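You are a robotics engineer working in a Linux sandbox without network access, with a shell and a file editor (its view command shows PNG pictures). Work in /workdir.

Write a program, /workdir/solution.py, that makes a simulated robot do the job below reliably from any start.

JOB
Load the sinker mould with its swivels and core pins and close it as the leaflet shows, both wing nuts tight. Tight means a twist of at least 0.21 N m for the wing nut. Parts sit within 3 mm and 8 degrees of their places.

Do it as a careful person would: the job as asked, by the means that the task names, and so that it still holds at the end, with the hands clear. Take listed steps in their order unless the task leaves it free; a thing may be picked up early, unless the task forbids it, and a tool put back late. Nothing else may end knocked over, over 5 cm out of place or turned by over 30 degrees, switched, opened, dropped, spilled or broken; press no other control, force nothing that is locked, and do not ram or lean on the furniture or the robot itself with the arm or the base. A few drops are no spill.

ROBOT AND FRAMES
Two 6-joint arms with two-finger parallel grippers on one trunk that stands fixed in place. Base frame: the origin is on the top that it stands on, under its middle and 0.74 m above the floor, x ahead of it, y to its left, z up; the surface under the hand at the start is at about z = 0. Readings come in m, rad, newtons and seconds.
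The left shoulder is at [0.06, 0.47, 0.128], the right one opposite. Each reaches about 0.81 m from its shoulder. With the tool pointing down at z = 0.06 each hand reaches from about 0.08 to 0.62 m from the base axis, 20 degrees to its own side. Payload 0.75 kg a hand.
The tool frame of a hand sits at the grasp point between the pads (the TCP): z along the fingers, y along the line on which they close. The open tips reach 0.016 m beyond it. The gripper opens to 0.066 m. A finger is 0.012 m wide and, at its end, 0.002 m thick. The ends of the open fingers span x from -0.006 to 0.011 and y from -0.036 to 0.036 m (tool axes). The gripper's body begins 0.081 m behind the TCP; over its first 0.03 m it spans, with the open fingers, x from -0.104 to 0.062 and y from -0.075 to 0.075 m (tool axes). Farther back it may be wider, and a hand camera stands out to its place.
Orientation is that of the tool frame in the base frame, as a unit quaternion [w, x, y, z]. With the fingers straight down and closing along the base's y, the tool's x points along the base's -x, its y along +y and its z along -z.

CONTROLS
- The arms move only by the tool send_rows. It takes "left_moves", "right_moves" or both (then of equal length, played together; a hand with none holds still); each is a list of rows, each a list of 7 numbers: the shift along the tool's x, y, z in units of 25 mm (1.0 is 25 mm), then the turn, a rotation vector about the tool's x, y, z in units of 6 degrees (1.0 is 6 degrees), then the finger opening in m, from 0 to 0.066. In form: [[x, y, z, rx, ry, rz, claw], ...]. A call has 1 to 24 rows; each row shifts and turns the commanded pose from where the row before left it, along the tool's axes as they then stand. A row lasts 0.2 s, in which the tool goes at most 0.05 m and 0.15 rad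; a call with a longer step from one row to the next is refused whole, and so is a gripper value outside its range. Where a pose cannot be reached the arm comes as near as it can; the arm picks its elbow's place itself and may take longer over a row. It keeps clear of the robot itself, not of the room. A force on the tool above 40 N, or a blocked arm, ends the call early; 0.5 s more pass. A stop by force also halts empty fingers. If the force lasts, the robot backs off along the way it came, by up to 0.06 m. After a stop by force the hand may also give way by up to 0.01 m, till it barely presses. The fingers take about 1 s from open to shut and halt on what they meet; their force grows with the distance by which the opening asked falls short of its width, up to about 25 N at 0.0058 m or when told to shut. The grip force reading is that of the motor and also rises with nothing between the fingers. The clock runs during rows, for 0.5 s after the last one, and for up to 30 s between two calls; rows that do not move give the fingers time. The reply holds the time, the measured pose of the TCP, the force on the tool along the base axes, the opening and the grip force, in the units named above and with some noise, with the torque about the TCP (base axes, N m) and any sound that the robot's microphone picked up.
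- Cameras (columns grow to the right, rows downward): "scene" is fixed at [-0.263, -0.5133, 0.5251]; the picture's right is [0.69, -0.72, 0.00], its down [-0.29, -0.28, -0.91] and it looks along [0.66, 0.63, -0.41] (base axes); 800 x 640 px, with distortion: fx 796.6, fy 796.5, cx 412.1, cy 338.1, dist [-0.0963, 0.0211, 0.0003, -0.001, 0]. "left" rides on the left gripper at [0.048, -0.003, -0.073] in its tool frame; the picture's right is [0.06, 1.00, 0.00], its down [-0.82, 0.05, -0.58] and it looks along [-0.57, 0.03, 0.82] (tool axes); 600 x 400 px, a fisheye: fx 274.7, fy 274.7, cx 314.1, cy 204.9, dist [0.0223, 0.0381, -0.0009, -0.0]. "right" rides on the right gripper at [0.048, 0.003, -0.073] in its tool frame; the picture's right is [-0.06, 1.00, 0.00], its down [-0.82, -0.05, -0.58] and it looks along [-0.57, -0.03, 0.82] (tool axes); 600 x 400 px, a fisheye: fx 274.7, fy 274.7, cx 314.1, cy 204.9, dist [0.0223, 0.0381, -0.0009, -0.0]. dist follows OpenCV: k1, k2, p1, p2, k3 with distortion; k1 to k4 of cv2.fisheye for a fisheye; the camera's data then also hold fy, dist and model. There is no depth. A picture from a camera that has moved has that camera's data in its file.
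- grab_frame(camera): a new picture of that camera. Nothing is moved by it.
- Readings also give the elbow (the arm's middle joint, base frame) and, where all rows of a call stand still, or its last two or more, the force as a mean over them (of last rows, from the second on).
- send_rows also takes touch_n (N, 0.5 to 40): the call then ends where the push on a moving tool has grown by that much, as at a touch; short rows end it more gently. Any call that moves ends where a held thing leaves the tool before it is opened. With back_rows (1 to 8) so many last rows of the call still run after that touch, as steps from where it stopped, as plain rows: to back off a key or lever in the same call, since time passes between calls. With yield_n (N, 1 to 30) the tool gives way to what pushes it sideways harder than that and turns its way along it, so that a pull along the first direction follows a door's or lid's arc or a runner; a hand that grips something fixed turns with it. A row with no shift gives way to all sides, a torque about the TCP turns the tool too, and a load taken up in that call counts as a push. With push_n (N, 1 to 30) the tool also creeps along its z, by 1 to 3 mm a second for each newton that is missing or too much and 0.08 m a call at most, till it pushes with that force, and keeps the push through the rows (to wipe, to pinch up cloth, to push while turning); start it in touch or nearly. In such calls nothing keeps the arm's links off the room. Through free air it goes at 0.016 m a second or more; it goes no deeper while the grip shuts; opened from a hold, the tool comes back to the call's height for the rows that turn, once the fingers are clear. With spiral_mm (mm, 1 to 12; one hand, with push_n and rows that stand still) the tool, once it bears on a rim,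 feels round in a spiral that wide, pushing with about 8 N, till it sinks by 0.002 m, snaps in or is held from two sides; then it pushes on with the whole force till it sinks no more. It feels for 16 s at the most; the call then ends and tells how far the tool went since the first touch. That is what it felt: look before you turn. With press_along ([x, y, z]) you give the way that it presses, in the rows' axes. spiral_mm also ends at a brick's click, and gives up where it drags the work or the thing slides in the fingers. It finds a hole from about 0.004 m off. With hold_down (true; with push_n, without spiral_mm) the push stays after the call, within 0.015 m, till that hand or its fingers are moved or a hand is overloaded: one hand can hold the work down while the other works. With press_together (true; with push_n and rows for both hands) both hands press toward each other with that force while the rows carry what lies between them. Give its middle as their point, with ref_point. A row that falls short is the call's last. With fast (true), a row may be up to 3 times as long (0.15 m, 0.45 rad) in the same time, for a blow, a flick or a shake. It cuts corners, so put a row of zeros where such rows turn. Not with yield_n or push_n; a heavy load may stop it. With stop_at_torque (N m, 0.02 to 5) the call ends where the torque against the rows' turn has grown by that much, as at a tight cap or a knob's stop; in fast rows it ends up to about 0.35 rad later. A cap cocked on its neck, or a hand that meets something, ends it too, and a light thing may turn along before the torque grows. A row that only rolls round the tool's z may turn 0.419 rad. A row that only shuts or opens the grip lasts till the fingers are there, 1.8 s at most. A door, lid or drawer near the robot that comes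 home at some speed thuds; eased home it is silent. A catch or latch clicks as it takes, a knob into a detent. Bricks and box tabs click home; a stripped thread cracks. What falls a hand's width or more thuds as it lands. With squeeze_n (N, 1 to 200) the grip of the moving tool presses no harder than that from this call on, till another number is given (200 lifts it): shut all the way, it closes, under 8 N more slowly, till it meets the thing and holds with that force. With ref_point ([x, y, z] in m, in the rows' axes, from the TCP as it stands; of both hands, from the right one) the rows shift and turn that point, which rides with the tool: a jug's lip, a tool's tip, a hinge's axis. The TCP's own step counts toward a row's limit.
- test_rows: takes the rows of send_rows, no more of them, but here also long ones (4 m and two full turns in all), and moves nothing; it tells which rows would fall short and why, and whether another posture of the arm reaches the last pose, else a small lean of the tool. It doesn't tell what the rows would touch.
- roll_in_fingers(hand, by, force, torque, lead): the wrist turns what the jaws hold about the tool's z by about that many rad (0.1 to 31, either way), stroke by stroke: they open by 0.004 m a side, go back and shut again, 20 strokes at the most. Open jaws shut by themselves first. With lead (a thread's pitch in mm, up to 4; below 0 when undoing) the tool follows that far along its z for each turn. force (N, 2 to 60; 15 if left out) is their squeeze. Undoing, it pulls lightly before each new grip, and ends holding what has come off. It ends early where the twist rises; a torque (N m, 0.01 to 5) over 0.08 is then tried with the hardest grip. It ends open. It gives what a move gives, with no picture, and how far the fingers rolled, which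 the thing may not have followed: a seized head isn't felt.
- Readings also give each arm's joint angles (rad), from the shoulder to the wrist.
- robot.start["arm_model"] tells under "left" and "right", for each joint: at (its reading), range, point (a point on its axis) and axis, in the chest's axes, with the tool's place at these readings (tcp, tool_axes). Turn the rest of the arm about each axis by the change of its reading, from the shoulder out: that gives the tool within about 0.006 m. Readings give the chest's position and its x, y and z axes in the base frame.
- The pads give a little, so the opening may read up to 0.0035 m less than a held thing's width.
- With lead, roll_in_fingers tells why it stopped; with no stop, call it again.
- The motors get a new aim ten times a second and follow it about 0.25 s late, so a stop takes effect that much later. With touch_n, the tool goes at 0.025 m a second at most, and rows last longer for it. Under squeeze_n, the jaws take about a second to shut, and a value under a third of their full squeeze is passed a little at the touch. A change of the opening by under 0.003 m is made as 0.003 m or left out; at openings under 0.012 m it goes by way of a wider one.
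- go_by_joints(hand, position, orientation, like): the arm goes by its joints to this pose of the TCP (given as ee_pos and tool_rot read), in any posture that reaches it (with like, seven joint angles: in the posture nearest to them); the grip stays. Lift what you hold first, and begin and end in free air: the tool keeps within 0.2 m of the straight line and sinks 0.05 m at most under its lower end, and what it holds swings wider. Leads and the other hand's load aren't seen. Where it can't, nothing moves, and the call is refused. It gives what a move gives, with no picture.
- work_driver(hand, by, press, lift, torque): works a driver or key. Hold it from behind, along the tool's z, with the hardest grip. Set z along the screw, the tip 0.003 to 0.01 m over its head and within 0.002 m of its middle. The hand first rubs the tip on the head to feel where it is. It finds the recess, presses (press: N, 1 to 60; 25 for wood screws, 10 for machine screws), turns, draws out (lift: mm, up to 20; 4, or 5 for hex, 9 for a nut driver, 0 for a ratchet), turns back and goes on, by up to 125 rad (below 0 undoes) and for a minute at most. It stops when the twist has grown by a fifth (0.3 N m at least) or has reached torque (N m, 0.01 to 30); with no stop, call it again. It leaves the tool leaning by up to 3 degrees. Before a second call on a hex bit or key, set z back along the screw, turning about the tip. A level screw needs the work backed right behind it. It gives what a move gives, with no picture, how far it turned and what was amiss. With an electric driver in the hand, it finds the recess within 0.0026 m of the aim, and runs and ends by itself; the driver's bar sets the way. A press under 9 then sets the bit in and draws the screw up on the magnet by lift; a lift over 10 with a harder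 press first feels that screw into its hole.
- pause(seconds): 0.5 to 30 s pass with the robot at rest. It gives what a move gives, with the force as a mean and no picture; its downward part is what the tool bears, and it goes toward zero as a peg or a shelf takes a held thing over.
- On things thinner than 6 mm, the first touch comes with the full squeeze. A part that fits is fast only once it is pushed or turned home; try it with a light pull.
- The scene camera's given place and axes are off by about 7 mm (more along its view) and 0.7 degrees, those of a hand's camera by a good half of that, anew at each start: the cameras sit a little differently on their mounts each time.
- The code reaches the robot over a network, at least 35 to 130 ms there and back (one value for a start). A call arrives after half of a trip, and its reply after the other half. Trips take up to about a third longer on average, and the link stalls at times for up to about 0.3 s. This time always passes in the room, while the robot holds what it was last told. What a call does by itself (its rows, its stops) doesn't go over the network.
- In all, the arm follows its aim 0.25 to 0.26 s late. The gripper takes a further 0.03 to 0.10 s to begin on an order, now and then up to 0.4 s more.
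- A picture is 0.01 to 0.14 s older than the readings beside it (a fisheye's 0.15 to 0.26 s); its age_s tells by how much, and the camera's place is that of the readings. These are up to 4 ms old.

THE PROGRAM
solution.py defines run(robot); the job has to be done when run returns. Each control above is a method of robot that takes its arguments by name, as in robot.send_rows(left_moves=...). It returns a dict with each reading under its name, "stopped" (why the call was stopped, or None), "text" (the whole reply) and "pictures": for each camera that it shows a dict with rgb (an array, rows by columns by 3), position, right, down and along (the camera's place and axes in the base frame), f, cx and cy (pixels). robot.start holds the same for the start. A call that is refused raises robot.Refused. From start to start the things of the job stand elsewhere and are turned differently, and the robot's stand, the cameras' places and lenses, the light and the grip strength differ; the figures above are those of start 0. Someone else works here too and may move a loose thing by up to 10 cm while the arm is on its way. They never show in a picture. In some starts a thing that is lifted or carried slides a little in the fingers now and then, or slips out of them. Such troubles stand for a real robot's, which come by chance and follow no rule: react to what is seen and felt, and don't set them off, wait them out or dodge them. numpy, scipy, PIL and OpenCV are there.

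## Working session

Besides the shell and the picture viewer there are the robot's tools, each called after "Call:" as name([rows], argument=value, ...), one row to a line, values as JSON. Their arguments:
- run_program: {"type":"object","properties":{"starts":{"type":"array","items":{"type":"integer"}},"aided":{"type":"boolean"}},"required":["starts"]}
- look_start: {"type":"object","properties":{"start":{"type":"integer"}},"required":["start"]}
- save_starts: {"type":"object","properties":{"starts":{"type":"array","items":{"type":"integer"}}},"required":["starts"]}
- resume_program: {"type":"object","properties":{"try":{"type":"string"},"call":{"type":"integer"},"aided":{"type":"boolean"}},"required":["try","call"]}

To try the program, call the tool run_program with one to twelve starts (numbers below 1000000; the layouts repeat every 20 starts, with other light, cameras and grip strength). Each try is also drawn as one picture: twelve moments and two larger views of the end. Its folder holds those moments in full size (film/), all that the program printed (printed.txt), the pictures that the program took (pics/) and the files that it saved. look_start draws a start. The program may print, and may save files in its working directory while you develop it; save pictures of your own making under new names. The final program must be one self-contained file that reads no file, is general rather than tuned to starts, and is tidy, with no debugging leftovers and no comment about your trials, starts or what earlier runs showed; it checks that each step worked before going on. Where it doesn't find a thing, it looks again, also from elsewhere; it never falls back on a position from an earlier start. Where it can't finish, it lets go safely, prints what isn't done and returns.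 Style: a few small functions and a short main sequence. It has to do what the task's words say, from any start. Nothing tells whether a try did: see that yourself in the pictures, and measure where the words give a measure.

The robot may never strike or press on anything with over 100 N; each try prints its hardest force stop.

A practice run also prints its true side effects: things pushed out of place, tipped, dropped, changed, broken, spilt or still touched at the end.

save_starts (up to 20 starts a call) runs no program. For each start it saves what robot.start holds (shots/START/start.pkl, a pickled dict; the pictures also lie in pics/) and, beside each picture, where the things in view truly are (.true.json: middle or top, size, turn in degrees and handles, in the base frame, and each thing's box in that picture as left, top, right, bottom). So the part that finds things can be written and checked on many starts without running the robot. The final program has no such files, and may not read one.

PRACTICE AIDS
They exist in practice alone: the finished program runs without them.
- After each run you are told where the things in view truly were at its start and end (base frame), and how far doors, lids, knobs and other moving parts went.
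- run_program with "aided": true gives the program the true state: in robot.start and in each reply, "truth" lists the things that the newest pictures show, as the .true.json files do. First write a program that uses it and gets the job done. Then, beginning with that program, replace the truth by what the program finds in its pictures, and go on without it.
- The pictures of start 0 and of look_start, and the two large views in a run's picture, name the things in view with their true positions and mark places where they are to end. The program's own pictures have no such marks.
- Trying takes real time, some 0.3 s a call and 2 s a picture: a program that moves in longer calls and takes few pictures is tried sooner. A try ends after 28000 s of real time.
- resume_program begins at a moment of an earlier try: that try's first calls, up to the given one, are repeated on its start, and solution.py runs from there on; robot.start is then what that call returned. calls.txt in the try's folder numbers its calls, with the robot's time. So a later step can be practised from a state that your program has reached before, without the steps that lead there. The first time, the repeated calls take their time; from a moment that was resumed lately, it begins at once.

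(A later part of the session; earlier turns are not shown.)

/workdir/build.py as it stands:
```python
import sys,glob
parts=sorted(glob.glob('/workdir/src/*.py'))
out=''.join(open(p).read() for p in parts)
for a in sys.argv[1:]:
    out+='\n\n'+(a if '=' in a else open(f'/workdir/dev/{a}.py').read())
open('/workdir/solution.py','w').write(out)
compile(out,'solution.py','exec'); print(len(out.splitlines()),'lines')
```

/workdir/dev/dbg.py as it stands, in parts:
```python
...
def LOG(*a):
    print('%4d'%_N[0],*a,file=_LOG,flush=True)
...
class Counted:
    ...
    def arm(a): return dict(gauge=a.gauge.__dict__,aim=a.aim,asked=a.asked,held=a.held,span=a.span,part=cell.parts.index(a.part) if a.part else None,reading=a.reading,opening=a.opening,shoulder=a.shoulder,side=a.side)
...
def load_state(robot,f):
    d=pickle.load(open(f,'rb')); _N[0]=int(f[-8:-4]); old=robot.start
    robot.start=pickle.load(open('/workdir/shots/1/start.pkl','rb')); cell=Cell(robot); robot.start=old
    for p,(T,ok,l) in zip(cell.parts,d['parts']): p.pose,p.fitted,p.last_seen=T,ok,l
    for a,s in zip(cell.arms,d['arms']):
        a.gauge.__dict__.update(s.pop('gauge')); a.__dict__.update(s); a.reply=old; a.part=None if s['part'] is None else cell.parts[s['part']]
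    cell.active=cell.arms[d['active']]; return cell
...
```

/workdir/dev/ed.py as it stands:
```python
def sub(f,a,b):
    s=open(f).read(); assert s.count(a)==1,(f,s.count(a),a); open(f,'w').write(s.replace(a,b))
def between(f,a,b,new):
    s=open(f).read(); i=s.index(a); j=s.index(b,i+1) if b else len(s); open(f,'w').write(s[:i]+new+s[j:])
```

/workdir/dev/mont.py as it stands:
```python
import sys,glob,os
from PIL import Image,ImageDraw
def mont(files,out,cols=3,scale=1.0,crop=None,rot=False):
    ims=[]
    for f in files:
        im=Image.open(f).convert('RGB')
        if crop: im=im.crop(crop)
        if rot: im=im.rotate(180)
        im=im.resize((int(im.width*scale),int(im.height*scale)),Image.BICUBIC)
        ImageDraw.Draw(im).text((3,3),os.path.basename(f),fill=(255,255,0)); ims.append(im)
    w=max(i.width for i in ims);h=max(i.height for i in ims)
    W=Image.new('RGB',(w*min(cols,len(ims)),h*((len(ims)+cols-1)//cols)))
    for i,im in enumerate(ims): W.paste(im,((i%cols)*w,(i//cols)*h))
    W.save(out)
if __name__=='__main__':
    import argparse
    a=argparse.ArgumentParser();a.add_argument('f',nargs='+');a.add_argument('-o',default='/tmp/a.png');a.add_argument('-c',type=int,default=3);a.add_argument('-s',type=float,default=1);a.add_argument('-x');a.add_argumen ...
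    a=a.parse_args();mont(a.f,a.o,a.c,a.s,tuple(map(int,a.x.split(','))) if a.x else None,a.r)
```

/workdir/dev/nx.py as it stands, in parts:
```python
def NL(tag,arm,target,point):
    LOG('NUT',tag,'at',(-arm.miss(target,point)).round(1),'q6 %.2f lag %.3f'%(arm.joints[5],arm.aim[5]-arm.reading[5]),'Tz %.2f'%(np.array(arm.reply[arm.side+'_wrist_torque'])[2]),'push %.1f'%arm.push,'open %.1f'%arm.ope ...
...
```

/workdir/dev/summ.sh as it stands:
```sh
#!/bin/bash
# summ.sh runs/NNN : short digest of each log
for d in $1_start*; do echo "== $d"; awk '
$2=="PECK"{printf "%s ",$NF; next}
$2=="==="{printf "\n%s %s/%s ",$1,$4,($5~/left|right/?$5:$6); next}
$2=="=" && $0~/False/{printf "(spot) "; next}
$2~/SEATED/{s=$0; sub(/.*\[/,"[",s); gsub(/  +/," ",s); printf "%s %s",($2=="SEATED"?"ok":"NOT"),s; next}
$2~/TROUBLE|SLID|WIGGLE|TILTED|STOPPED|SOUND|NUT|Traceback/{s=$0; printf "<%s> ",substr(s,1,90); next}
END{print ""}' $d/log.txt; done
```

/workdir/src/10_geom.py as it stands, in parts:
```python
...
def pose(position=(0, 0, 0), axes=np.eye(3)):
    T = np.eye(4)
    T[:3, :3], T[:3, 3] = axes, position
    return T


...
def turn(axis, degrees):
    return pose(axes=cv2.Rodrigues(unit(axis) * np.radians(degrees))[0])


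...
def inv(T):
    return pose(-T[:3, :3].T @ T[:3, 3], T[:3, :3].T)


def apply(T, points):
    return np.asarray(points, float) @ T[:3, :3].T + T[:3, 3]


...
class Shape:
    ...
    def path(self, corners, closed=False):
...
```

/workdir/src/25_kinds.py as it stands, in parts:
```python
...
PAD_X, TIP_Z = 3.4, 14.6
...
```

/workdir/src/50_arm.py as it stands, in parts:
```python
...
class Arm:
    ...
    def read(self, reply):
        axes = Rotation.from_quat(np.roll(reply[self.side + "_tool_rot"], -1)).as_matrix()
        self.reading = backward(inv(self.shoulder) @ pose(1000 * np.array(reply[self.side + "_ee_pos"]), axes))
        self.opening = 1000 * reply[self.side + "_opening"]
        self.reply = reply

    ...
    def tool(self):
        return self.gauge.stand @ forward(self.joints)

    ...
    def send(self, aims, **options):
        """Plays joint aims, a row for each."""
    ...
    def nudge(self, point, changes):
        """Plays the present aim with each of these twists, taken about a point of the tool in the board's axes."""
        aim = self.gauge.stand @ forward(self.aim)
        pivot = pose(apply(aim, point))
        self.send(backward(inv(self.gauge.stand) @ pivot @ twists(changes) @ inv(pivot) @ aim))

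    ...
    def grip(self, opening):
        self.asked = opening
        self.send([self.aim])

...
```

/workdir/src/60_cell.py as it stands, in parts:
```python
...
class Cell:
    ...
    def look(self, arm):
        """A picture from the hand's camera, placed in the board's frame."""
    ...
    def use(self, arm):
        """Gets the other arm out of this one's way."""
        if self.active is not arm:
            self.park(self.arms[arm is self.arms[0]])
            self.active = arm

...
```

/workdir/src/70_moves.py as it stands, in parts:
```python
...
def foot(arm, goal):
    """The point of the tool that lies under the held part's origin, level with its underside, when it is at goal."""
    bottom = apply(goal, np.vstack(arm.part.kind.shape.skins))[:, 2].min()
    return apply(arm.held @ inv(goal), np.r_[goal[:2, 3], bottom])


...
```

Call:
run_program(starts=[22,33,40,27])

```text
start 22: the program ran to its end; ended at 489 s after 338 calls; force stops 0; side effects: none; picture: runs/026_start22/film.png
truly, at the start (base frame, m): locating dowel middle [0.445, 0.34, 0.035], turned -90.0 degrees; locating dowel middle [0.445, 0.3, 0.035], turned -90.0 degrees; barrel swivel middle [0.275, 0.265, 0.03], turned -90.0 degrees; barrel swivel middle [0.275, 0.22, 0.03], turned -90.0 degrees; barrel swivel middle [0.275, 0.175, 0.03], turned -90.0 degrees; core pin middle [0.289, -0.155, 0.031], turned -90.0 degrees; core pin middle [0.289, -0.2, 0.031], turned -90.0 degrees; core pin middle [0.289, -0.245, 0.031], turned -90.0 degrees; upper mould half middle [0.37, 0.265, 0.047], turned -90.0 degrees; sprue plate middle [0.455, -0.245, 0.03], turned -90.0 degrees; spacer collar middle [0.472, 0.055, 0.023], turned -69.0 degrees; spacer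 collar middle [0.502, 0.021, 0.023], turned -114.0 degrees; wing nut middle [0.356, -0.386, 0.009], turned -165.0 degrees; wing nut middle [0.416, -0.266, 0.023], turned -88.0 degrees; lower mould half middle [0.393, 0.01, 0.049], turned -90.0 degrees; mould project board middle [0.36, 0.01, 0.017], turned -90.0 degrees
truly, at the end (base frame, m): locating dowel middle [0.445, 0.34, 0.035], turned -90.0 degrees; locating dowel middle [0.445, 0.3, 0.035], turned -90.0 degrees; barrel swivel middle [0.275, 0.265, 0.03], turned -90.0 degrees; barrel swivel middle [0.275, 0.22, 0.03], turned -90.0 degrees; barrel swivel middle [0.275, 0.175, 0.03], turned -90.0 degrees; core pin middle [0.289, -0.155, 0.031], turned -90.0 degrees; core pin middle [0.289, -0.2, 0.031], turned -90.0 degrees; core pin middle [0.289, -0.245, 0.031], turned -90.0 degrees; upper mould half middle [0.41, 0.01, 0.059], turned -90.0 degrees; sprue plate middle [0.402, 0.01, 0.056], turned -90.0 degrees; spacer collar middle [0.401, 0.109, 0.065], turned -71.0 degrees; spacer collar middle [0.402, -0.088, 0.065], turned -65.0 degrees; wing nut middle [0.401, 0.108, 0.083], turned 56.0 degrees; wing nut middle [0.416, -0.266, 0.023], turned -88.0 degrees; lower mould half middle [0.393, 0.01, 0.049], turned -90.0 degrees; mould project board middle [0.36, 0.01, 0.017], turned -90.0 degrees
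73, in carry
    screw_on(cell, arm, end)
    ~~~~~~~~^^^^^^^^^^^^^^^^
  File "solution.py", line 1630, in screw_on
    if -arm.miss(target,point)[2]>entry+2.5: raise SystemError('nut came off')
                                             ^^^^^^^^^^^^^^^^^^^^^^^^^^^^^^^^^
SystemError: nut came off

calls 338 time 712 cpu 51

start 33: the program ran to its end; ended at 768 s after 554 calls; force stops 0; side effects: mould board is still touched; md nut1 is still touched; picture: runs/026_start33/film.png
truly, at the start (base frame, m): locating dowel middle [0.445, 0.24, 0.035], turned -90.0 degrees; locating dowel middle [0.445, 0.2, 0.035], turned -90.0 degrees; barrel swivel middle [0.275, 0.165, 0.03], turned -90.0 degrees; barrel swivel middle [0.275, 0.12, 0.03], turned -90.0 degrees; barrel swivel middle [0.275, 0.075, 0.03], turned -90.0 degrees; core pin middle [0.289, -0.255, 0.031], turned -90.0 degrees; core pin middle [0.289, -0.3, 0.031], turned -90.0 degrees; core pin middle [0.289, -0.345, 0.031], turned -90.0 degrees; upper mould half middle [0.37, 0.165, 0.047], turned -90.0 degrees; sprue plate middle [0.455, -0.345, 0.03], turned -90.0 degrees; spacer collar middle [0.469, -0.208, 0.023], turned -155.0 degrees; spacer collar middle [0.382, -0.24, 0.023], turned -78.0 degrees; wing nut middle [0.36, -0.406, 0.023], turned -4.0 degrees; wing nut middle [0.312, -0.397, 0.023], turned 101.0 degrees; blue fishing t-shirt middle [0.405, -0.609, 0.035], its own corners (two of the hem, then the upper outer ends) [[0.41, -0.528, 0.002], [0.428, -0.604, 0.001], [0.307, -0.625, 0.001], [0.478, -0.548, 0.003]], the middle of its top edge [0.352, -0.701, 0.002], 17% lying open; mould leaflet middle [0.628, -0.131, 0.133], turned -92.0 degrees
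truly, at the end (base frame, m): locating dowel middle [0.445, 0.24, 0.035], turned -90.0 degrees; locating dowel middle [0.445, 0.2, 0.035], turned -90.0 degrees; barrel swivel middle [0.275, 0.165, 0.03], turned -90.0 degrees; barrel swivel middle [0.275, 0.12, 0.03], turned -90.0 degrees; barrel swivel middle [0.275, 0.075, 0.03], turned -90.0 degrees; core pin middle [0.289, -0.255, 0.031], turned -90.0 degrees; core pin middle [0.289, -0.3, 0.031], turned -90.0 degrees; core pin middle [0.289, -0.345, 0.031], turned -90.0 degrees; upper mould half middle [0.41, -0.089, 0.059], turned -90.0 degrees; sprue plate middle [0.402, -0.089, 0.056], turned 90.0 degrees; spacer collar middle [0.402, -0.188, 0.065], turned -175.0 degrees; spacer collar middle [0.402, 0.008, 0.065], turned 148.0 degrees; wing nut middle [0.234, -0.088, 0.024], turned 178.0 degrees; wing nut middle [0.312, -0.397, 0.023], turned 101.0 degrees; mould project board middle [0.36, -0.09, 0.017], turned -90.0 degrees; lower mould half middle [0.393, -0.09, 0.049], turned -90.0 degrees
ouble(f"the {part.kind.name} is not where it was")
          ~~~~~~~^^^^^^^^^^^^^^^^^^^^^^^^^^^^^^^^^^^^^^^^^^^^^
  File "solution.py", line 1592, in _tinit
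    if _TROUBLES[0]<0: raise SystemError('trouble limit')
                       ^^^^^^^^^^^^^^^^^^^^^^^^^^^^^^^^^^
SystemError: trouble limit

calls 554 time 1121 cpu 88

start 40: the program ran to its end; ended at 1017 s after 382 calls; force stops 0; side effects: none; picture: runs/026_start40/film.png
truly, at the start (base frame, m): locating dowel middle [0.445, 0.44, 0.035], turned -90.0 degrees; locating dowel middle [0.445, 0.4, 0.035], turned -90.0 degrees; barrel swivel middle [0.275, 0.365, 0.03], turned -90.0 degrees; barrel swivel middle [0.275, 0.32, 0.03], turned -90.0 degrees; barrel swivel middle [0.275, 0.275, 0.03], turned -90.0 degrees; core pin middle [0.289, -0.055, 0.031], turned -90.0 degrees; core pin middle [0.289, -0.1, 0.031], turned -90.0 degrees; core pin middle [0.289, -0.145, 0.031], turned -90.0 degrees; upper mould half middle [0.37, 0.365, 0.047], turned -90.0 degrees; sprue plate middle [0.455, -0.145, 0.03], turned -90.0 degrees; spacer collar middle [0.416, -0.062, 0.023], turned 28.0 degrees; spacer collar middle [0.468, 0.18, 0.023], turned -33.0 degrees; wing nut middle [0.4, -0.227, 0.023], turned -109.0 degrees; wing nut middle [0.351, -0.23, 0.023], turned 161.0 degrees; lower mould half middle [0.393, 0.11, 0.049], turned -90.0 degrees; mould project board middle [0.36, 0.11, 0.017], turned -90.0 degrees
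truly, at the end (base frame, m): locating dowel middle [0.445, 0.44, 0.035], turned -90.0 degrees; locating dowel middle [0.445, 0.4, 0.035], turned -90.0 degrees; barrel swivel middle [0.275, 0.365, 0.03], turned -90.0 degrees; barrel swivel middle [0.275, 0.32, 0.03], turned -90.0 degrees; barrel swivel middle [0.275, 0.275, 0.03], turned -90.0 degrees; core pin middle [0.289, -0.055, 0.031], turned -90.0 degrees; core pin middle [0.289, -0.1, 0.031], turned -90.0 degrees; core pin middle [0.289, -0.145, 0.031], turned -90.0 degrees; upper mould half middle [0.41, 0.11, 0.059], turned -90.0 degrees; sprue plate middle [0.394, 0.123, 0.056], turned 73.0 degrees; spacer collar middle [0.416, -0.062, 0.023], turned 28.0 degrees; spacer collar middle [0.468, 0.18, 0.023], turned -33.0 degrees; wing nut middle [0.4, -0.227, 0.023], turned -109.0 degrees; wing nut middle [0.351, -0.23, 0.023], turned 161.0 degrees; blue fishing t-shirt middle [0.405, -0.409, 0.035], its own corners (two of the hem, then the upper outer ends) [[0.41, -0.328, 0.002], [0.428, -0.404, 0.001], [0.307, -0.425, 0.001], [0.478, -0.348, 0.003]], the middle of its top edge [0.353, -0.501, 0.002], 17% lying open; lower mould half middle [0.393, 0.111, 0.049], turned -90.0 degrees
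lution.py", line 1335, in find_again
    search(cell, [part], place)
    ~~~~~~^^^^^^^^^^^^^^^^^^^^^
  File "solution.py", line 1323, in search
    raise Failure(f"a {next(part for part in parts if part.pose is None).kind.name} is not to be seen")
<run_path>.Failure: a sprue plate is not to be seen

calls 382 time 1372 cpu 537

start 27: the program ran to its end; ended at 285 s after 214 calls; force stops 0; side effects: none; picture: runs/026_start27/film.png
truly, at the start (base frame, m): locating dowel middle [0.445, 0.34, 0.035], turned -90.0 degrees; locating dowel middle [0.445, 0.3, 0.035], turned -90.0 degrees; barrel swivel middle [0.275, 0.265, 0.03], turned -90.0 degrees; barrel swivel middle [0.275, 0.22, 0.03], turned -90.0 degrees; barrel swivel middle [0.275, 0.175, 0.03], turned -90.0 degrees; core pin middle [0.289, -0.155, 0.031], turned -90.0 degrees; core pin middle [0.289, -0.2, 0.031], turned -90.0 degrees; core pin middle [0.289, -0.245, 0.031], turned -90.0 degrees; upper mould half middle [0.37, 0.265, 0.047], turned -90.0 degrees; sprue plate middle [0.455, -0.245, 0.03], turned -90.0 degrees; spacer collar middle [0.325, -0.095, 0.023], turned -178.0 degrees; spacer collar middle [0.495, -0.182, 0.023], turned 104.0 degrees; wing nut middle [0.557, -0.346, 0.006], turned 24.0 degrees; wing nut middle [0.402, -0.273, 0.023], turned 132.0 degrees; lower mould half middle [0.393, 0.01, 0.049], turned -90.0 degrees; mould project board middle [0.36, 0.01, 0.017], turned -90.0 degrees
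truly, at the end (base frame, m): locating dowel middle [0.445, 0.34, 0.035], turned -90.0 degrees; locating dowel middle [0.445, 0.3, 0.035], turned -90.0 degrees; barrel swivel middle [0.275, 0.265, 0.03], turned -90.0 degrees; barrel swivel middle [0.275, 0.22, 0.03], turned -90.0 degrees; barrel swivel middle [0.275, 0.175, 0.03], turned -90.0 degrees; core pin middle [0.289, -0.155, 0.031], turned -90.0 degrees; core pin middle [0.289, -0.2, 0.031], turned -90.0 degrees; core pin middle [0.289, -0.245, 0.031], turned -90.0 degrees; upper mould half middle [0.409, 0.011, 0.059], turned -90.0 degrees; sprue plate middle [0.401, 0.01, 0.056], turned -90.0 degrees; spacer collar middle [0.325, -0.095, 0.023], turned -178.0 degrees; spacer collar middle [0.495, -0.182, 0.023], turned 104.0 degrees; wing nut middle [0.557, -0.346, 0.006], turned 24.0 degrees; wing nut middle [0.402, -0.273, 0.023], turned 132.0 degrees; lower mould half middle [0.393, 0.01, 0.049], turned -90.0 degrees; mould project board middle [0.36, 0.01, 0.017], turned -90.0 degrees
e Trouble(f"the {self.kind.name} cannot be reached")
          ~~~~~~~^^^^^^^^^^^^^^^^^^^^^^^^^^^^^^^^^^^^^^^^^^^
  File "solution.py", line 1592, in _tinit
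    if _TROUBLES[0]<0: raise SystemError('trouble limit')
                       ^^^^^^^^^^^^^^^^^^^^^^^^^^^^^^^^^^
SystemError: trouble limit

calls 214 time 372 cpu 39
```

```bash
cd /workdir && dev/summ.sh runs/026 | cut -c1-900
```

```text
== runs/026_start22

65 upper/left 0.6 ok [-0.06 0.23 -0.03] 0.5 deg
117 sprue/right 1.0 ok [ 0.09 -0.18 0.03] 0.6 deg
164 collar/left 0.9 ok [-0.23 0.45 -1.5 ] 1.1 deg
212 collar/left 2.1 ok [-0.34 0.03 0.33] 0.9 deg
262 wing/right (spot) 1.2 
298 wing/left < 326 NUT above at [ 0.4  0.3 12.5] q6 -2.57 lag 0.014 Tz 0.13 push 2.1 open 30.1> < 331 NUT down at [0.2 0.1 8.1] q6 -2.56 lag -0.001 Tz -0.05 push 8.8 open 30.4> < 333 NUT turn at [-0.7  0.2  8. ] q6 -1.20 lag 0.015 Tz 0.15 push 8.7 open 30.1> < 334 NUT turn at [-0.4  0.4  7.7] q6 0.17 lag 0.018 Tz 0.17 push 7.6 open 30.4> < 335 NUT turn at [0.1 0.8 7.7] q6 1.54 lag 0.021 Tz 0.18 push 4.8 open 30.4> < 336 NUT turn at [0.4 0.  7.3] q6 2.92 lag 0.011 Tz 0.16 push 3.4 open 30.4> < 338 NUT pull at [-2.7  2.7 14.1] q6 2.92 lag 0.012 Tz 0.11 push -6.2 open 30.4> < 338 Traceback (most recent call last):> 
== runs/026_start27

63 upper/left 42.5! 42.4! 42.6! 1.2 ok [-0.09 0.53 -0.06] 0.4 deg
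166 sprue/right 1.2 ok [ 0.07 -0.25 0.23] 0.8 deg< 208 TROUBLE the collar cannot be reached> < 210 TROUBLE the collar cannot be reached> < 212 TROUBLE the collar cannot be reached> < 214 TROUBLE the collar cannot be reached> < 214 Traceback (most recent call last):> <    if _TROUBLES[0]<0: raise SystemError('trouble limit')> 
== runs/026_start33

63 upper/left (spot) 0.1 
104 upper/right < 150 WIGGLE> 0.9 ok [ 0.35 0.15 -0.05] 0.3 deg
160 sprue/right 1.2 ok [0.26 0.2 0.27] 0.7 deg
207 collar/right -0.1 ok [-0.52 -0.56 1.43] 0.4 deg
252 collar/right 1.1 ok [-0.08 -0.4 0.28] 0.8 deg
294 wing/right (spot) 1.4 
328 wing/right < 344 TROUBLE the wing nut is not where it was> 
358 wing/right < 374 SLID? 1> < 376 SLID? 2> (spot) 1.4 
395 wing/right < 412 TROUBLE the wing nut is not where it was> 
426 wing/right (spot) 0.4 
464 wing/right < 482 TROUBLE the wing nut is not where it was> 
496 wing/right (spot) < 520 SLID? 1> 0.3 
537 wing/right < 554 TROUBLE the wing nut is not where it was> < 554 Traceback (most recent call last):> <    if _TROUBLES[0]<0: raise SystemError('trouble limit')> 
== runs/026_start40

67 upper/left 42.3! 1.4 ok [-0.08 -0.33 -0.06] 0.1 deg
130 sprue/right (spot) 1.9 
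169 sprue/left < 212 TILTED> 20.8! < 214 STOPPED send_rows stopped in row 8 (left hand): the held thing left the tool; the com> < 215 TROUBLE the left arm was stopped> < 382 Traceback (most recent call last):> 
```

```bash
cd /workdir && ls runs/026_start22 | grep -v "^[ovs]0" ; ls runs/026_start22/film | tr '\n' ' '; tail -n 60 runs/026_start22/log.txt | awk '$1>=298 && $1<=338' | cut -c1-160; python3 dev/mont.py runs/026_start22/o0{321,332,337}.jpg -x 400,150,860,560 -c 3 -s 1
```

```text
calls.txt
film
film.png
log.txt
pics
printed.txt
solution.py
00_0s.png 01_36s.png 02_55s.png 03_82s.png 04_112s.png 05_146s.png 06_171s.png 07_220s.png 08_275s.png 09_345s.png 10_407s.png 11_489s.png  298 look right 0.75 tip [-153.4    8.1   85. ] corr [-0.16 -0.12 -0.08] open 38.1
 298   scan [0.00 1.00 0.00 | 0.0 0.0 0.0]
 298   refit 0.73 d [-0.29 -0.45 0.24 | -0.4 -0.4 -0.7] at [-115.29    0.55   18.24] tilt 0.6 0.4
 298 === plan wing nut left w 31 tilt 1 q [-1.2  0.6 -0.2  0.   1.2  0.4]
 301 look left 0.72 tip [-156.7   -8.5   78.1] corr [-1.01  0.96 -0.84] open 39.4
 301   refit 0.78 d [0.13 0.61 0.28 | 0.4 -0.8 1.8] at [-115.15    1.16   18.52] tilt 1.1 1.1
 302     glide z 61.3 miss [-2.21 -2.3   1.44] rot [-0.1 -0.   0.1] push 3.9 
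 303     glide z 46.3 miss [-2.12 -2.21  1.96] rot [-0.1 -0.1  0.3] push 5.0 
 304 look left 0.76 tip [-117.7    2.1   48.4] corr [-0.22 -0.23  0.14] open 39.4
 304   refit 0.73 d [-0.11 0.22 0.51 | 0.0 -0.3 -0.0] at [-115.26    1.38   19.03] tilt 1.4 1.4
 309     sink z 30.8 miss [ 0.43  0.9  -0.39] rot [ 0.2  0.3 -0.4] push 2.3 True
 311     sink z 27.1 miss [ 0.57  0.46 -0.05] rot [-0.2  0.2  0.3] push 1.6 True
 312     grip (0,) -> 30.1 force 23.2
 313     glide z 56.9 miss [ 0.45 -0.62 -0.78] rot [0.3 0.1 0.2] push -5.3 
 314 look left 0.79 tip [-114.4    5.2   56.4] corr [-0.11 -0.04  0.2 ] open 30.1
 314   refit 0.71 d [0.51 -0.11 -0.03 | 1.2 0.4 0.3] at [-0.59 -0.3  18.74] tilt 179.2 0.8
 314   = dest [42. 98. 69.] True part tilt 0 tilt 1 q [-0.8  0.6 -0.3  0.   1.3  0.7]
 317 look left 0.82 tip [ 37.8  91.3 110.7] corr [0.19 0.29 0.62] open 30.1
 317   refit 0.69 d [0.02 -0.03 -0.03 | -0.8 -0.2 0.1] at [-0.59 -0.2  18.71] tilt 179.9 0.0
 318     glide z 102.1 miss [-2.23 -2.47  0.17] rot [ 0.1  0.1 -0.3] push 2.0 
 319 look left 0.81 tip [ 40.7  91.7 102.6] corr [0.34 0.13 0.31] open 30.1
 319   refit 0.73 d [0.00 0.03 -0.05 | -0.1 0.0 -0.0] at [-0.56 -0.16 18.67] tilt 179.9 -0.1
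 319 STATE nut over
 326     sink z 81.5 miss [0.35 0.29 0.  ] rot [-0.3 -0.1  0.1] push 2.1 True
 326 NUT above at [ 0.4  0.3 12.5] q6 -2.57 lag 0.014 Tz 0.13 push 2.1 open 30.1
 331     sink z 74.0 miss [0.19 0.1  3.07] rot [-0.7 -0.4 -0.2] push 8.8 False
 331 NUT down at [0.2 0.1 8.1] q6 -2.56 lag -0.001 Tz -0.05 push 8.8 open 30.4
 332 look left 0.78 tip [42.6 94.1 85.2] corr [-0.05 -0.14  0.03] open 30.4
 332 STATE nut down
 333 NUT turn at [-0.7  0.2  8. ] q6 -1.20 lag 0.015 Tz 0.15 push 8.7 open 30.1
 334 NUT turn at [-0.4  0.4  7.7] q6 0.17 lag 0.018 Tz 0.17 push 7.6 open 30.4
 335 NUT turn at [0.1 0.8 7.7] q6 1.54 lag 0.021 Tz 0.18 push 4.8 open 30.4
 336 NUT turn at [0.4 0.  7.3] q6 2.92 lag 0.011 Tz 0.16 push 3.4 open 30.4
 337 look left 0.78 tip [45.8 96.2 83.9] corr [ 0.27  0.33 -0.49] open 30.4
 338 NUT pull at [-2.7  2.7 14.1] q6 2.92 lag 0.012 Tz 0.11 push -6.2 open 30.4
 338 Traceback (most recent call last):Traceback (most recent call last):
  File "/workdir/dev/mont.py", line 18, in <module>
    a=a.parse_args();mont(a.f,a.o,a.c,a.s,tuple(map(int,a.x.split(','))) if a.x else None,a.r)
                     ~~~~^^^^^^^^^^^^^^^^^^^^^^^^^^^^^^^^^^^^^^^^^^^^^^^^^^^^^^^^^^^^^^^^^^^^^
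  File "/workdir/dev/mont.py", line 6, in mont
    im=Image.open(f).convert('RGB')
       ~~~~~~~~~~^^^
    fp = builtins.open(filename, "rb")
FileNotFoundError: [Errno 2] No such file or directory: 'runs/026_start22/o0321.jpg'
```

View /tmp/a.png

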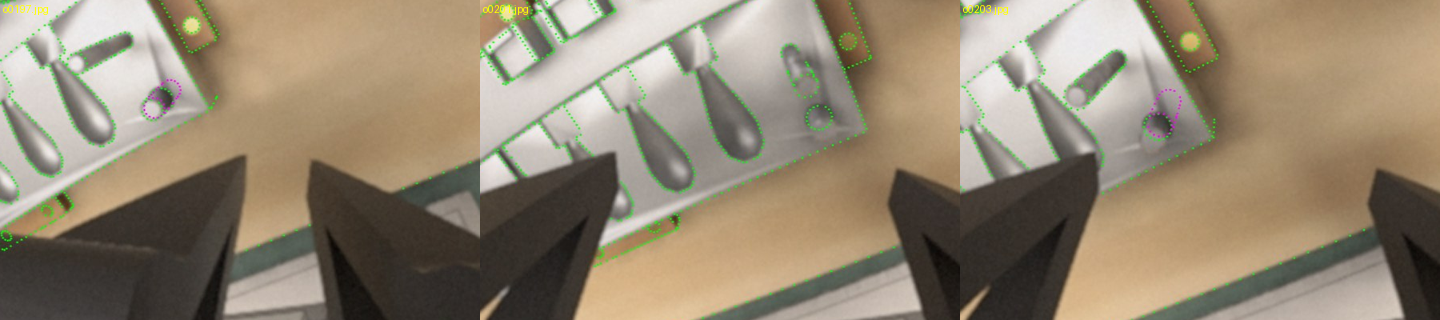

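```bash
cd /workdir && python3 - <<'E'
import cv2,numpy as np
a=[cv2.imread(f'runs/026_start22/o0{n}.jpg')[150:560,400:860] for n in (319,332,337)]
f=cv2.imread('runs/026_start22/film.png'); print(f.shape)
cv2.imwrite('/tmp/a.png',np.hstack(a))
cv2.imwrite('/tmp/b.png',f[f.shape[0]*3//5:])
E
```

```text
(1000, 1280, 3)
```

View /tmp/a.png

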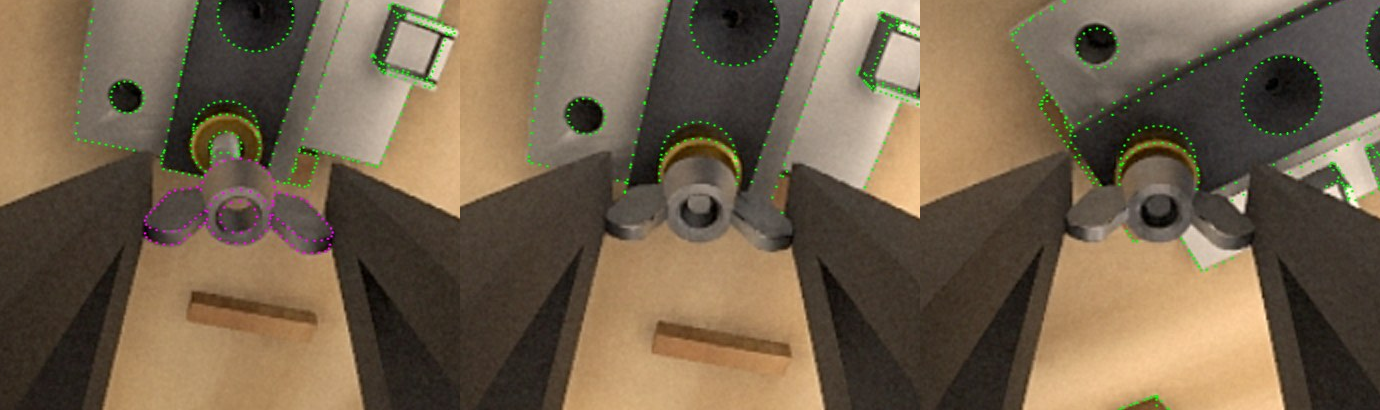

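View /tmp/b.png

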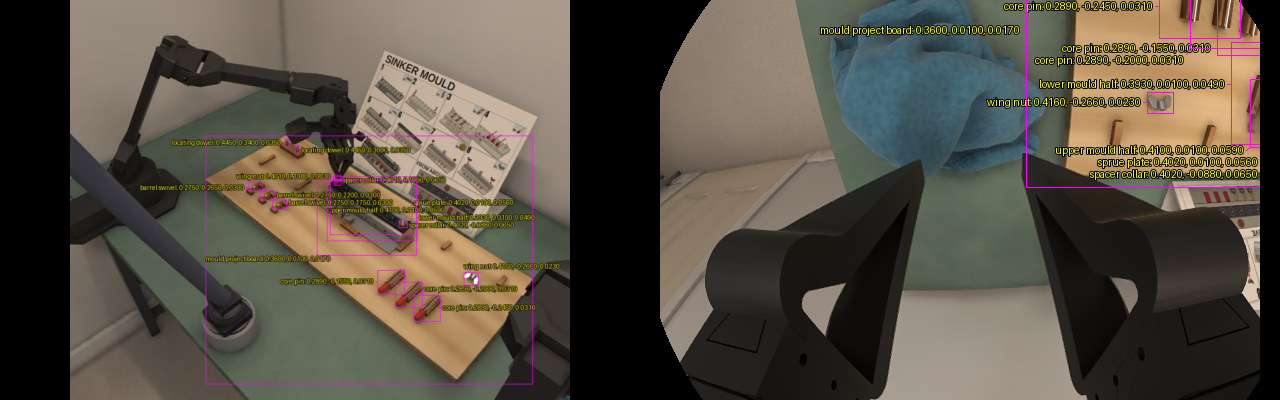

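```bash
cd /workdir && tail -n 8 runs/026_start22/calls.txt | cut -c1-150; cat > dev/r1.py <<'E'
@guarded
def run(robot):
    cell=load_state(robot,'/workdir/runs/026_start22/s0332.pkl'); arm=cell.active; part=arm.part
    goal=part.goal; point=foot(arm,goal@turn(Z,0)); 
    g=arm.tool@arm.held; goal=pose(goal[:3,3],g[:3,:3]); target,point=goal@inv(arm.held),foot(arm,goal)
    arm.send(arm.aim+np.linspace(0,2.9-arm.aim[5],24)[1:,None]*np.eye(6)[5]); NL('turn',arm,target,point)
    cell.look(arm); arm.robot.grab_frame(camera='scene')
    for k in range(6):
        arm.nudge(point,np.linspace(0,np.r_[0,0,4,0,0,0],3)[1:]); NL('pull',arm,target,point)
    cell.look(arm); arm.robot.grab_frame(camera='scene')
    for k in range(4):
        arm.nudge(point,np.linspace(0,np.r_[0,0,-4,0,0,0],3)[1:]); NL('back',arm,target,point)
    for k in range(4):
        arm.read(arm.robot.roll_in_fingers(hand=arm.side,by=25,lead=1,torque=0.3,force=15)); NL('rolled',arm,target,point)
        text=arm.reply['text']; LOG('TEXT',repr(arm.reply['stopped']),[l for l in text.split('\n') if not l.startswith(('left_','right_','chest'))], [k for k in arm.reply if not k.startswith(('left_','right_','chest'))])
        cell.look(arm)
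        if arm.reply['stopped']: break
E
python3 build.py dbg nx r1
```

```text
331 477.2 s send_rows
332 477.3 s grab_frame
333 479.6 s send_rows
334 481.9 s send_rows
335 484.1 s send_rows
336 486.4 s send_rows
337 486.6 s grab_frame
338 488.7 s send_rows
1655 lines
```

Call:
resume_program(try="026_start22", call=332)

```text
start 22: the program ran to its end; ended at 490 s after 9 calls; force stops 0; side effects: none; picture: runs/027_start22/film.png
truly, at the start (base frame, m): locating dowel middle [0.445, 0.34, 0.035], turned -90.0 degrees; locating dowel middle [0.445, 0.3, 0.035], turned -90.0 degrees; barrel swivel middle [0.275, 0.265, 0.03], turned -90.0 degrees; barrel swivel middle [0.275, 0.22, 0.03], turned -90.0 degrees; barrel swivel middle [0.275, 0.175, 0.03], turned -90.0 degrees; core pin middle [0.289, -0.155, 0.031], turned -90.0 degrees; core pin middle [0.289, -0.2, 0.031], turned -90.0 degrees; core pin middle [0.289, -0.245, 0.031], turned -90.0 degrees; upper mould half middle [0.37, 0.265, 0.047], turned -90.0 degrees; sprue plate middle [0.455, -0.245, 0.03], turned -90.0 degrees; spacer collar middle [0.472, 0.055, 0.023], turned -69.0 degrees; spacer collar middle [0.502, 0.021, 0.023], turned -114.0 degrees; wing nut middle [0.356, -0.386, 0.009], turned -165.0 degrees; wing nut middle [0.416, -0.266, 0.023], turned -88.0 degrees; lower mould half middle [0.393, 0.01, 0.049], turned -90.0 degrees; mould project board middle [0.36, 0.01, 0.017], turned -90.0 degrees
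truly, at the end (base frame, m): locating dowel middle [0.445, 0.34, 0.035], turned -90.0 degrees; locating dowel middle [0.445, 0.3, 0.035], turned -90.0 degrees; barrel swivel middle [0.275, 0.265, 0.03], turned -90.0 degrees; barrel swivel middle [0.275, 0.22, 0.03], turned -90.0 degrees; barrel swivel middle [0.275, 0.175, 0.03], turned -90.0 degrees; core pin middle [0.289, -0.155, 0.031], turned -90.0 degrees; core pin middle [0.289, -0.2, 0.031], turned -90.0 degrees; core pin middle [0.289, -0.245, 0.031], turned -90.0 degrees; upper mould half middle [0.41, 0.01, 0.059], turned -90.0 degrees; sprue plate middle [0.402, 0.01, 0.056], turned -90.0 degrees; spacer collar middle [0.401, 0.109, 0.065], turned -71.0 degrees; spacer collar middle [0.402, -0.088, 0.065], turned -65.0 degrees; wing nut middle [0.401, 0.108, 0.083], turned 56.0 degrees; wing nut middle [0.416, -0.266, 0.023], turned -88.0 degrees; lower mould half middle [0.393, 0.01, 0.049], turned -90.0 degrees; mould project board middle [0.36, 0.01, 0.017], turned -90.0 degrees
inv(self.gauge.stand) @ pivot @ twists(changes) @ inv(pivot) @ aim))
    ~~~~~~~~~^^^^^^^^^^^^^^^^^^^^^^^^^^^^^^^^^^^^^^^^^^^^^^^^^^^^^^^^^^^^^^^^^^^^^^^^^^^^^^
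  File "solution.py", line 880, in send
    raise Trouble(f"the {self.side} arm was stopped")
<run_path>.Trouble: the left arm was stopped

calls 341 time 802 cpu 1
```

```bash
cd /workdir && head -n 12 runs/027_start22/log.txt | cut -c1-400; ls runs/027_start22/pics | tail -4
```

```text
 333 NUT turn at [0.5 0.3 7.4] q6 2.91 lag 0.017 Tz 0.15 push 1.0 open 30.4
 334 look left 0.77 tip [45.8 96.2 83.9] corr [ 0.12  0.14 -0.67] open 30.4
 336 NUT pull at [0.2 0.6 6.8] q6 2.91 lag 0.014 Tz 0.15 push -3.7 open 30.4
 337 NUT pull at [-0.4  0.9  6.7] q6 2.91 lag 0.014 Tz 0.09 push -7.5 open 30.4
 338 NUT pull at [-0.8  1.   8.1] q6 2.92 lag 0.010 Tz 0.11 push -8.1 open 30.4
 339 NUT pull at [-2.   1.9 11. ] q6 2.92 lag 0.012 Tz 0.09 push -9.9 open 30.4
 340 STOPPED send_rows stopped in row 2 (left hand): the held thing left the tool; the commanded pose is now the measured one
 341 TROUBLE the left arm was stopped
 341 Traceback (most recent call last):
  File "solution.py", line 1606, in run
    try: f(Counted(robot))
         ~^^^^^^^^^^^^^^^^
374_left.json
374_left.png
375_scene.json
375_scene.png
```

```bash
cd /workdir && python3 - <<'E'
import sys; sys.path.insert(0,'dev')
from ed import *
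sub('dev/r1.py',"""    cell.look(arm); arm.robot.grab_frame(camera='scene')
    for k in range(6):""","""    cell.look(arm)
    for k in range(4):""")
sub('dev/r1.py',"""    cell.look(arm); arm.robot.grab_frame(camera='scene')
    for k in range(4):
        arm.nudge(point,np.linspace(0,np.r_[0,0,-4""","""    cell.look(arm)
    for k in range(3):
        arm.nudge(point,np.linspace(0,np.r_[0,0,-4""")
E
python3 build.py dbg nx r1
```

```text
1655 lines
```

Call:
resume_program(try="026_start22", call=332)

```text
start 22: the program ran to its end; ended at 547 s after 12 calls; force stops 0; side effects: md nut1 is still touched; picture: runs/028_start22/film.png
truly, at the start (base frame, m): locating dowel middle [0.445, 0.34, 0.035], turned -90.0 degrees; locating dowel middle [0.445, 0.3, 0.035], turned -90.0 degrees; barrel swivel middle [0.275, 0.265, 0.03], turned -90.0 degrees; barrel swivel middle [0.275, 0.22, 0.03], turned -90.0 degrees; barrel swivel middle [0.275, 0.175, 0.03], turned -90.0 degrees; core pin middle [0.289, -0.155, 0.031], turned -90.0 degrees; core pin middle [0.289, -0.2, 0.031], turned -90.0 degrees; core pin middle [0.289, -0.245, 0.031], turned -90.0 degrees; upper mould half middle [0.37, 0.265, 0.047], turned -90.0 degrees; sprue plate middle [0.455, -0.245, 0.03], turned -90.0 degrees; spacer collar middle [0.472, 0.055, 0.023], turned -69.0 degrees; spacer collar middle [0.502, 0.021, 0.023], turned -114.0 degrees; wing nut middle [0.356, -0.386, 0.009], turned -165.0 degrees; wing nut middle [0.416, -0.266, 0.023], turned -88.0 degrees; lower mould half middle [0.393, 0.01, 0.049], turned -90.0 degrees; mould project board middle [0.36, 0.01, 0.017], turned -90.0 degrees
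truly, at the end (base frame, m): locating dowel middle [0.445, 0.3, 0.035], turned -90.0 degrees; barrel swivel middle [0.275, 0.265, 0.03], turned -90.0 degrees; barrel swivel middle [0.275, 0.22, 0.03], turned -90.0 degrees; barrel swivel middle [0.275, 0.175, 0.03], turned -90.0 degrees; core pin middle [0.289, -0.155, 0.031], turned -90.0 degrees; core pin middle [0.289, -0.2, 0.031], turned -90.0 degrees; core pin middle [0.289, -0.245, 0.031], turned -90.0 degrees; upper mould half middle [0.41, 0.01, 0.059], turned -90.0 degrees; sprue plate middle [0.402, 0.01, 0.056], turned -90.0 degrees; spacer collar middle [0.401, 0.109, 0.065], turned -71.0 degrees; spacer collar middle [0.402, -0.088, 0.065], turned -65.0 degrees; wing nut middle [0.402, 0.108, 0.083], turned 56.0 degrees; wing nut middle [0.416, -0.266, 0.023], turned -88.0 degrees; lower mould half middle [0.393, 0.01, 0.049], turned -90.0 degrees; mould project board middle [0.36, 0.01, 0.017], turned -90.0 degrees; blue fishing t-shirt middle [0.405, -0.509, 0.035], its own corners (two of the hem, then the upper outer ends) [[0.41, -0.428, 0.002], [0.428, -0.504, 0.001], [0.307, -0.525, 0.001], [0.478, -0.448, 0.003]], the middle of its top edge [0.352, -0.601, 0.002], 17% lying open
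calls 344 time 198 cpu 1
```

```bash
cd /workdir && cat runs/028_start22/log.txt | cut -c1-900;  python3 dev/mont.py runs/028_start22/o0*.jpg -x 400,150,860,560 -c 3 -s 1
```

```text
 333 NUT turn at [0.4 0.2 7.4] q6 2.91 lag 0.021 Tz 0.15 push 0.5 open 30.4
 334 look left 0.76 tip [46.  96.3 83.8] corr [ 0.43  0.27 -0.74] open 30.4
 335 NUT pull at [0.8 0.5 6.7] q6 2.91 lag 0.015 Tz 0.11 push -2.4 open 30.4
 336 NUT pull at [0.4 0.9 6.6] q6 2.91 lag 0.016 Tz 0.12 push -6.2 open 30.4
 337 NUT pull at [-0.7  1.6  8.1] q6 2.91 lag 0.014 Tz 0.09 push -8.4 open 30.4
 338 NUT pull at [-1.4  2.1 10.7] q6 2.91 lag 0.013 Tz 0.09 push -9.9 open 30.4
 339 look left 0.62 tip [43.6 97.4 87.4] corr [-0.32 -0.47 -0.35] open 30.4
 340 NUT back at [-1.8  1.7 10.7] q6 2.91 lag 0.013 Tz 0.06 push -3.9 open 30.4
 341 NUT back at [-1.8  1.7 10.7] q6 2.91 lag 0.012 Tz 0.08 push 1.9 open 30.4
 342 NUT back at [-1.6  1.7 10.5] q6 2.91 lag 0.013 Tz 0.11 push 10.2 open 30.4
 343 STOPPED roll_in_fingers the arm has no room for the strokes
 343 NUT rolled at [ -2.8   3.4 -10.5] q6 3.08 lag -0.151 Tz 0.07 push -0.6 open 25.6
 343 TEXT 'the arm has no room for the strokes' ['clock: 546.5', 'fingers rolled: 0.052', 'strokes: 3', 'stopped: the arm has no room for the strokes'] ['stopped', 'text', 'clock', 'fingers rolled', 'strokes', 'pictures']
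 344 look left 0.70 tip [42.4 98.5 67.5] corr [0.33 0.05 0.94] open 25.6
```

View /tmp/a.png

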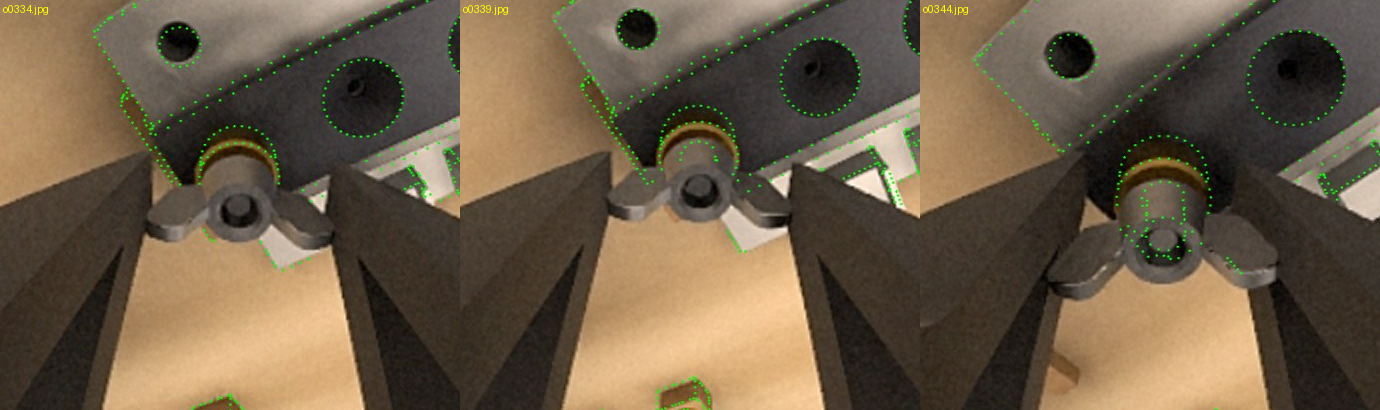

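```bash
cd /workdir
cat > dev/r1.py <<'E'
def roll(arm,to,step=0.4):
    d=to-arm.aim[5]; arm.send(arm.aim+np.linspace(0,d,2+int(abs(d)/step))[1:,None]*np.eye(6)[5])
@guarded
def run(robot):
    cell=load_state(robot,'/workdir/runs/026_start22/s0332.pkl'); arm=cell.active; part=arm.part
    roll(arm,2.9); part.pose=arm.tool@arm.held; arm.grip(42); arm.part=None
    point=np.array([0,0,TIP_Z]); rec=[]
    def miss(z): return np.r_[part.goal[:2,3],z]-apply(arm.tool,point)
    z=79.5; hi=2.9-np.pi/3
    for s in range(14):
        roll(arm,hi-np.pi-0.5)
        m=miss(z); arm.nudge(point,np.array([np.r_[0.6*m,0,0,0]]))
        if s%4==0: cell.look(arm)
        arm.grip(18); row=[]
        for q in (np.r_[hi] if s<8 else np.linspace(hi-np.pi-0.5,hi,19)[1:]):
            roll(arm,q,0.2); tz=arm.reply[arm.side+'_wrist_torque'][2]
            rec.append((s,q,arm.aim[5]-arm.reading[5],tz,arm.opening,arm.push,*miss(z)))
            if tz>0.9: break
        LOG('stroke',s,'miss',m,miss(z),'lag %.3f Tz %.2f open %.1f push %.1f'%rec[-1][2:6])
        if s%4==0 or tz>0.9: cell.look(arm)
        if tz>0.9: break
        arm.grip(42); z-=0.5
    np.save('rec.npy',rec)
E
python3 build.py dbg nx r1
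```

```text
1661 lines
```

Call:
resume_program(try="026_start22", call=332)

```text
start 22: the program ran to its end; ended at 633 s after 106 calls; force stops 0; side effects: md nut1 is still touched; picture: runs/029_start22/film.png
truly, at the start (base frame, m): locating dowel middle [0.445, 0.34, 0.035], turned -90.0 degrees; locating dowel middle [0.445, 0.3, 0.035], turned -90.0 degrees; barrel swivel middle [0.275, 0.265, 0.03], turned -90.0 degrees; barrel swivel middle [0.275, 0.22, 0.03], turned -90.0 degrees; barrel swivel middle [0.275, 0.175, 0.03], turned -90.0 degrees; core pin middle [0.289, -0.155, 0.031], turned -90.0 degrees; core pin middle [0.289, -0.2, 0.031], turned -90.0 degrees; core pin middle [0.289, -0.245, 0.031], turned -90.0 degrees; upper mould half middle [0.37, 0.265, 0.047], turned -90.0 degrees; sprue plate middle [0.455, -0.245, 0.03], turned -90.0 degrees; spacer collar middle [0.472, 0.055, 0.023], turned -69.0 degrees; spacer collar middle [0.502, 0.021, 0.023], turned -114.0 degrees; wing nut middle [0.356, -0.386, 0.009], turned -165.0 degrees; wing nut middle [0.416, -0.266, 0.023], turned -88.0 degrees; lower mould half middle [0.393, 0.01, 0.049], turned -90.0 degrees; mould project board middle [0.36, 0.01, 0.017], turned -90.0 degrees
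truly, at the end (base frame, m): locating dowel middle [0.445, 0.34, 0.035], turned -90.0 degrees; locating dowel middle [0.445, 0.3, 0.035], turned -90.0 degrees; barrel swivel middle [0.275, 0.265, 0.03], turned -90.0 degrees; barrel swivel middle [0.275, 0.22, 0.03], turned -90.0 degrees; barrel swivel middle [0.275, 0.175, 0.03], turned -90.0 degrees; core pin middle [0.289, -0.155, 0.031], turned -90.0 degrees; core pin middle [0.289, -0.2, 0.031], turned -90.0 degrees; core pin middle [0.289, -0.245, 0.031], turned -90.0 degrees; upper mould half middle [0.41, 0.01, 0.059], turned -90.0 degrees; sprue plate middle [0.402, 0.01, 0.056], turned -90.0 degrees; spacer collar middle [0.401, 0.109, 0.064], turned -72.0 degrees; spacer collar middle [0.402, -0.088, 0.065], turned -65.0 degrees; wing nut middle [0.402, 0.109, 0.077], turned -9.0 degrees; wing nut middle [0.416, -0.266, 0.023], turned -88.0 degrees; lower mould half middle [0.393, 0.011, 0.049], turned -90.0 degrees; mould project board middle [0.36, 0.01, 0.017], turned -90.0 degrees
.aim+np.linspace(0,d,2+int(abs(d)/step))[1:,None]*np.eye(6)[5])
                     ~~~~~~~~^^^^^^^^^^^^^^^^^^^^^^^^^^^^^^^^^^^^^^^^^^^^^^^^^^^^^^^^^^^^^^^^^^^
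  File "solution.py", line 880, in send
    raise Trouble(f"the {self.side} arm was stopped")
<run_path>.Trouble: the left arm was stopped

calls 438 time 572 cpu 2
```

```bash
cd /workdir && grep -v "^ \+[a-zA-Z~]\|grip" runs/029_start22/log.txt | cut -c1-200;  python3 dev/mont.py runs/029_start22/o0*.jpg -x 400,150,860,560 -c 3 -s 0.9
```

```text
 337 look left 0.74 tip [40.8 96.5 81.3] corr [ 0.48 -0.19 -0.51] open 42.2
 339 stroke 0 miss [-0.23 -1.8   1.6 ] [ 0.7  -0.04  2.38] lag 0.014 Tz 0.18 open 19.5 push 3.0
 340 look left 0.66 tip [43.4 99.2 81.1] corr [-0.95 -0.38 -0.07] open 19.5
 345 stroke 1 miss [ 1.49 -0.04  2.79] [2.28 1.08 0.88] lag 0.014 Tz 0.11 open 17.9 push 1.0
 350 stroke 2 miss [0.48 0.56 0.29] [ 1.36 -0.13  0.68] lag 0.013 Tz 0.19 open 18.2 push 1.7
 355 stroke 3 miss [-1.72  0.45  0.18] [2.39 0.05 1.5 ] lag 0.013 Tz 0.15 open 17.9 push -1.0
 359 look left 0.70 tip [40.5 95.4 79.9] corr [ 1.23  0.36 -0.3 ] open 41.9
 361 stroke 4 miss [0.45 0.58 1.07] [-0.08 -1.08  1.29] lag 0.010 Tz 0.12 open 17.9 push 1.5
 362 look left 0.52 tip [43.9 99.6 82. ] corr [-1.23 -1.04  1.75] open 17.9
 367 stroke 5 miss [ 0.81  0.1  -1.07] [ 1.56  0.07 -1.13] lag 0.013 Tz 0.18 open 18.2 push 0.2
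 372 stroke 6 miss [ 0.59  0.48 -2.15] [ 1.72  1.22 -1.18] lag 0.008 Tz 0.10 open 18.6 push 0.1
 377 stroke 7 miss [-0.65 -0.96 -1.44] [ 0.87  1.12 -1.  ] lag 0.003 Tz 0.13 open 18.2 push 3.0
 381 look left 0.68 tip [41.3 96.2 79.2] corr [ 0.77  1.26 -1.42] open 41.9
 400 stroke 8 miss [ 0.35  0.7  -1.18] [ 0.51 -1.27  0.77] lag 0.006 Tz 0.14 open 17.9 push 1.5
 401 look left 0.68 tip [ 44.4 100.2  78.7] corr [-0.13 -0.62 -0.08] open 17.9
 423 stroke 9 miss [-0.7  -0.23  0.71] [ 0.05 -1.16  1.13] lag -0.002 Tz 0.12 open 17.3 push 1.2
 437 STOPPED send_rows stopped in row 2 (left hand): the held thing left the tool; the commanded pose is now the measured one
 438 TROUBLE the left arm was stopped
 438 Traceback (most recent call last):
<run_path>.Trouble: the left arm was stopped
```

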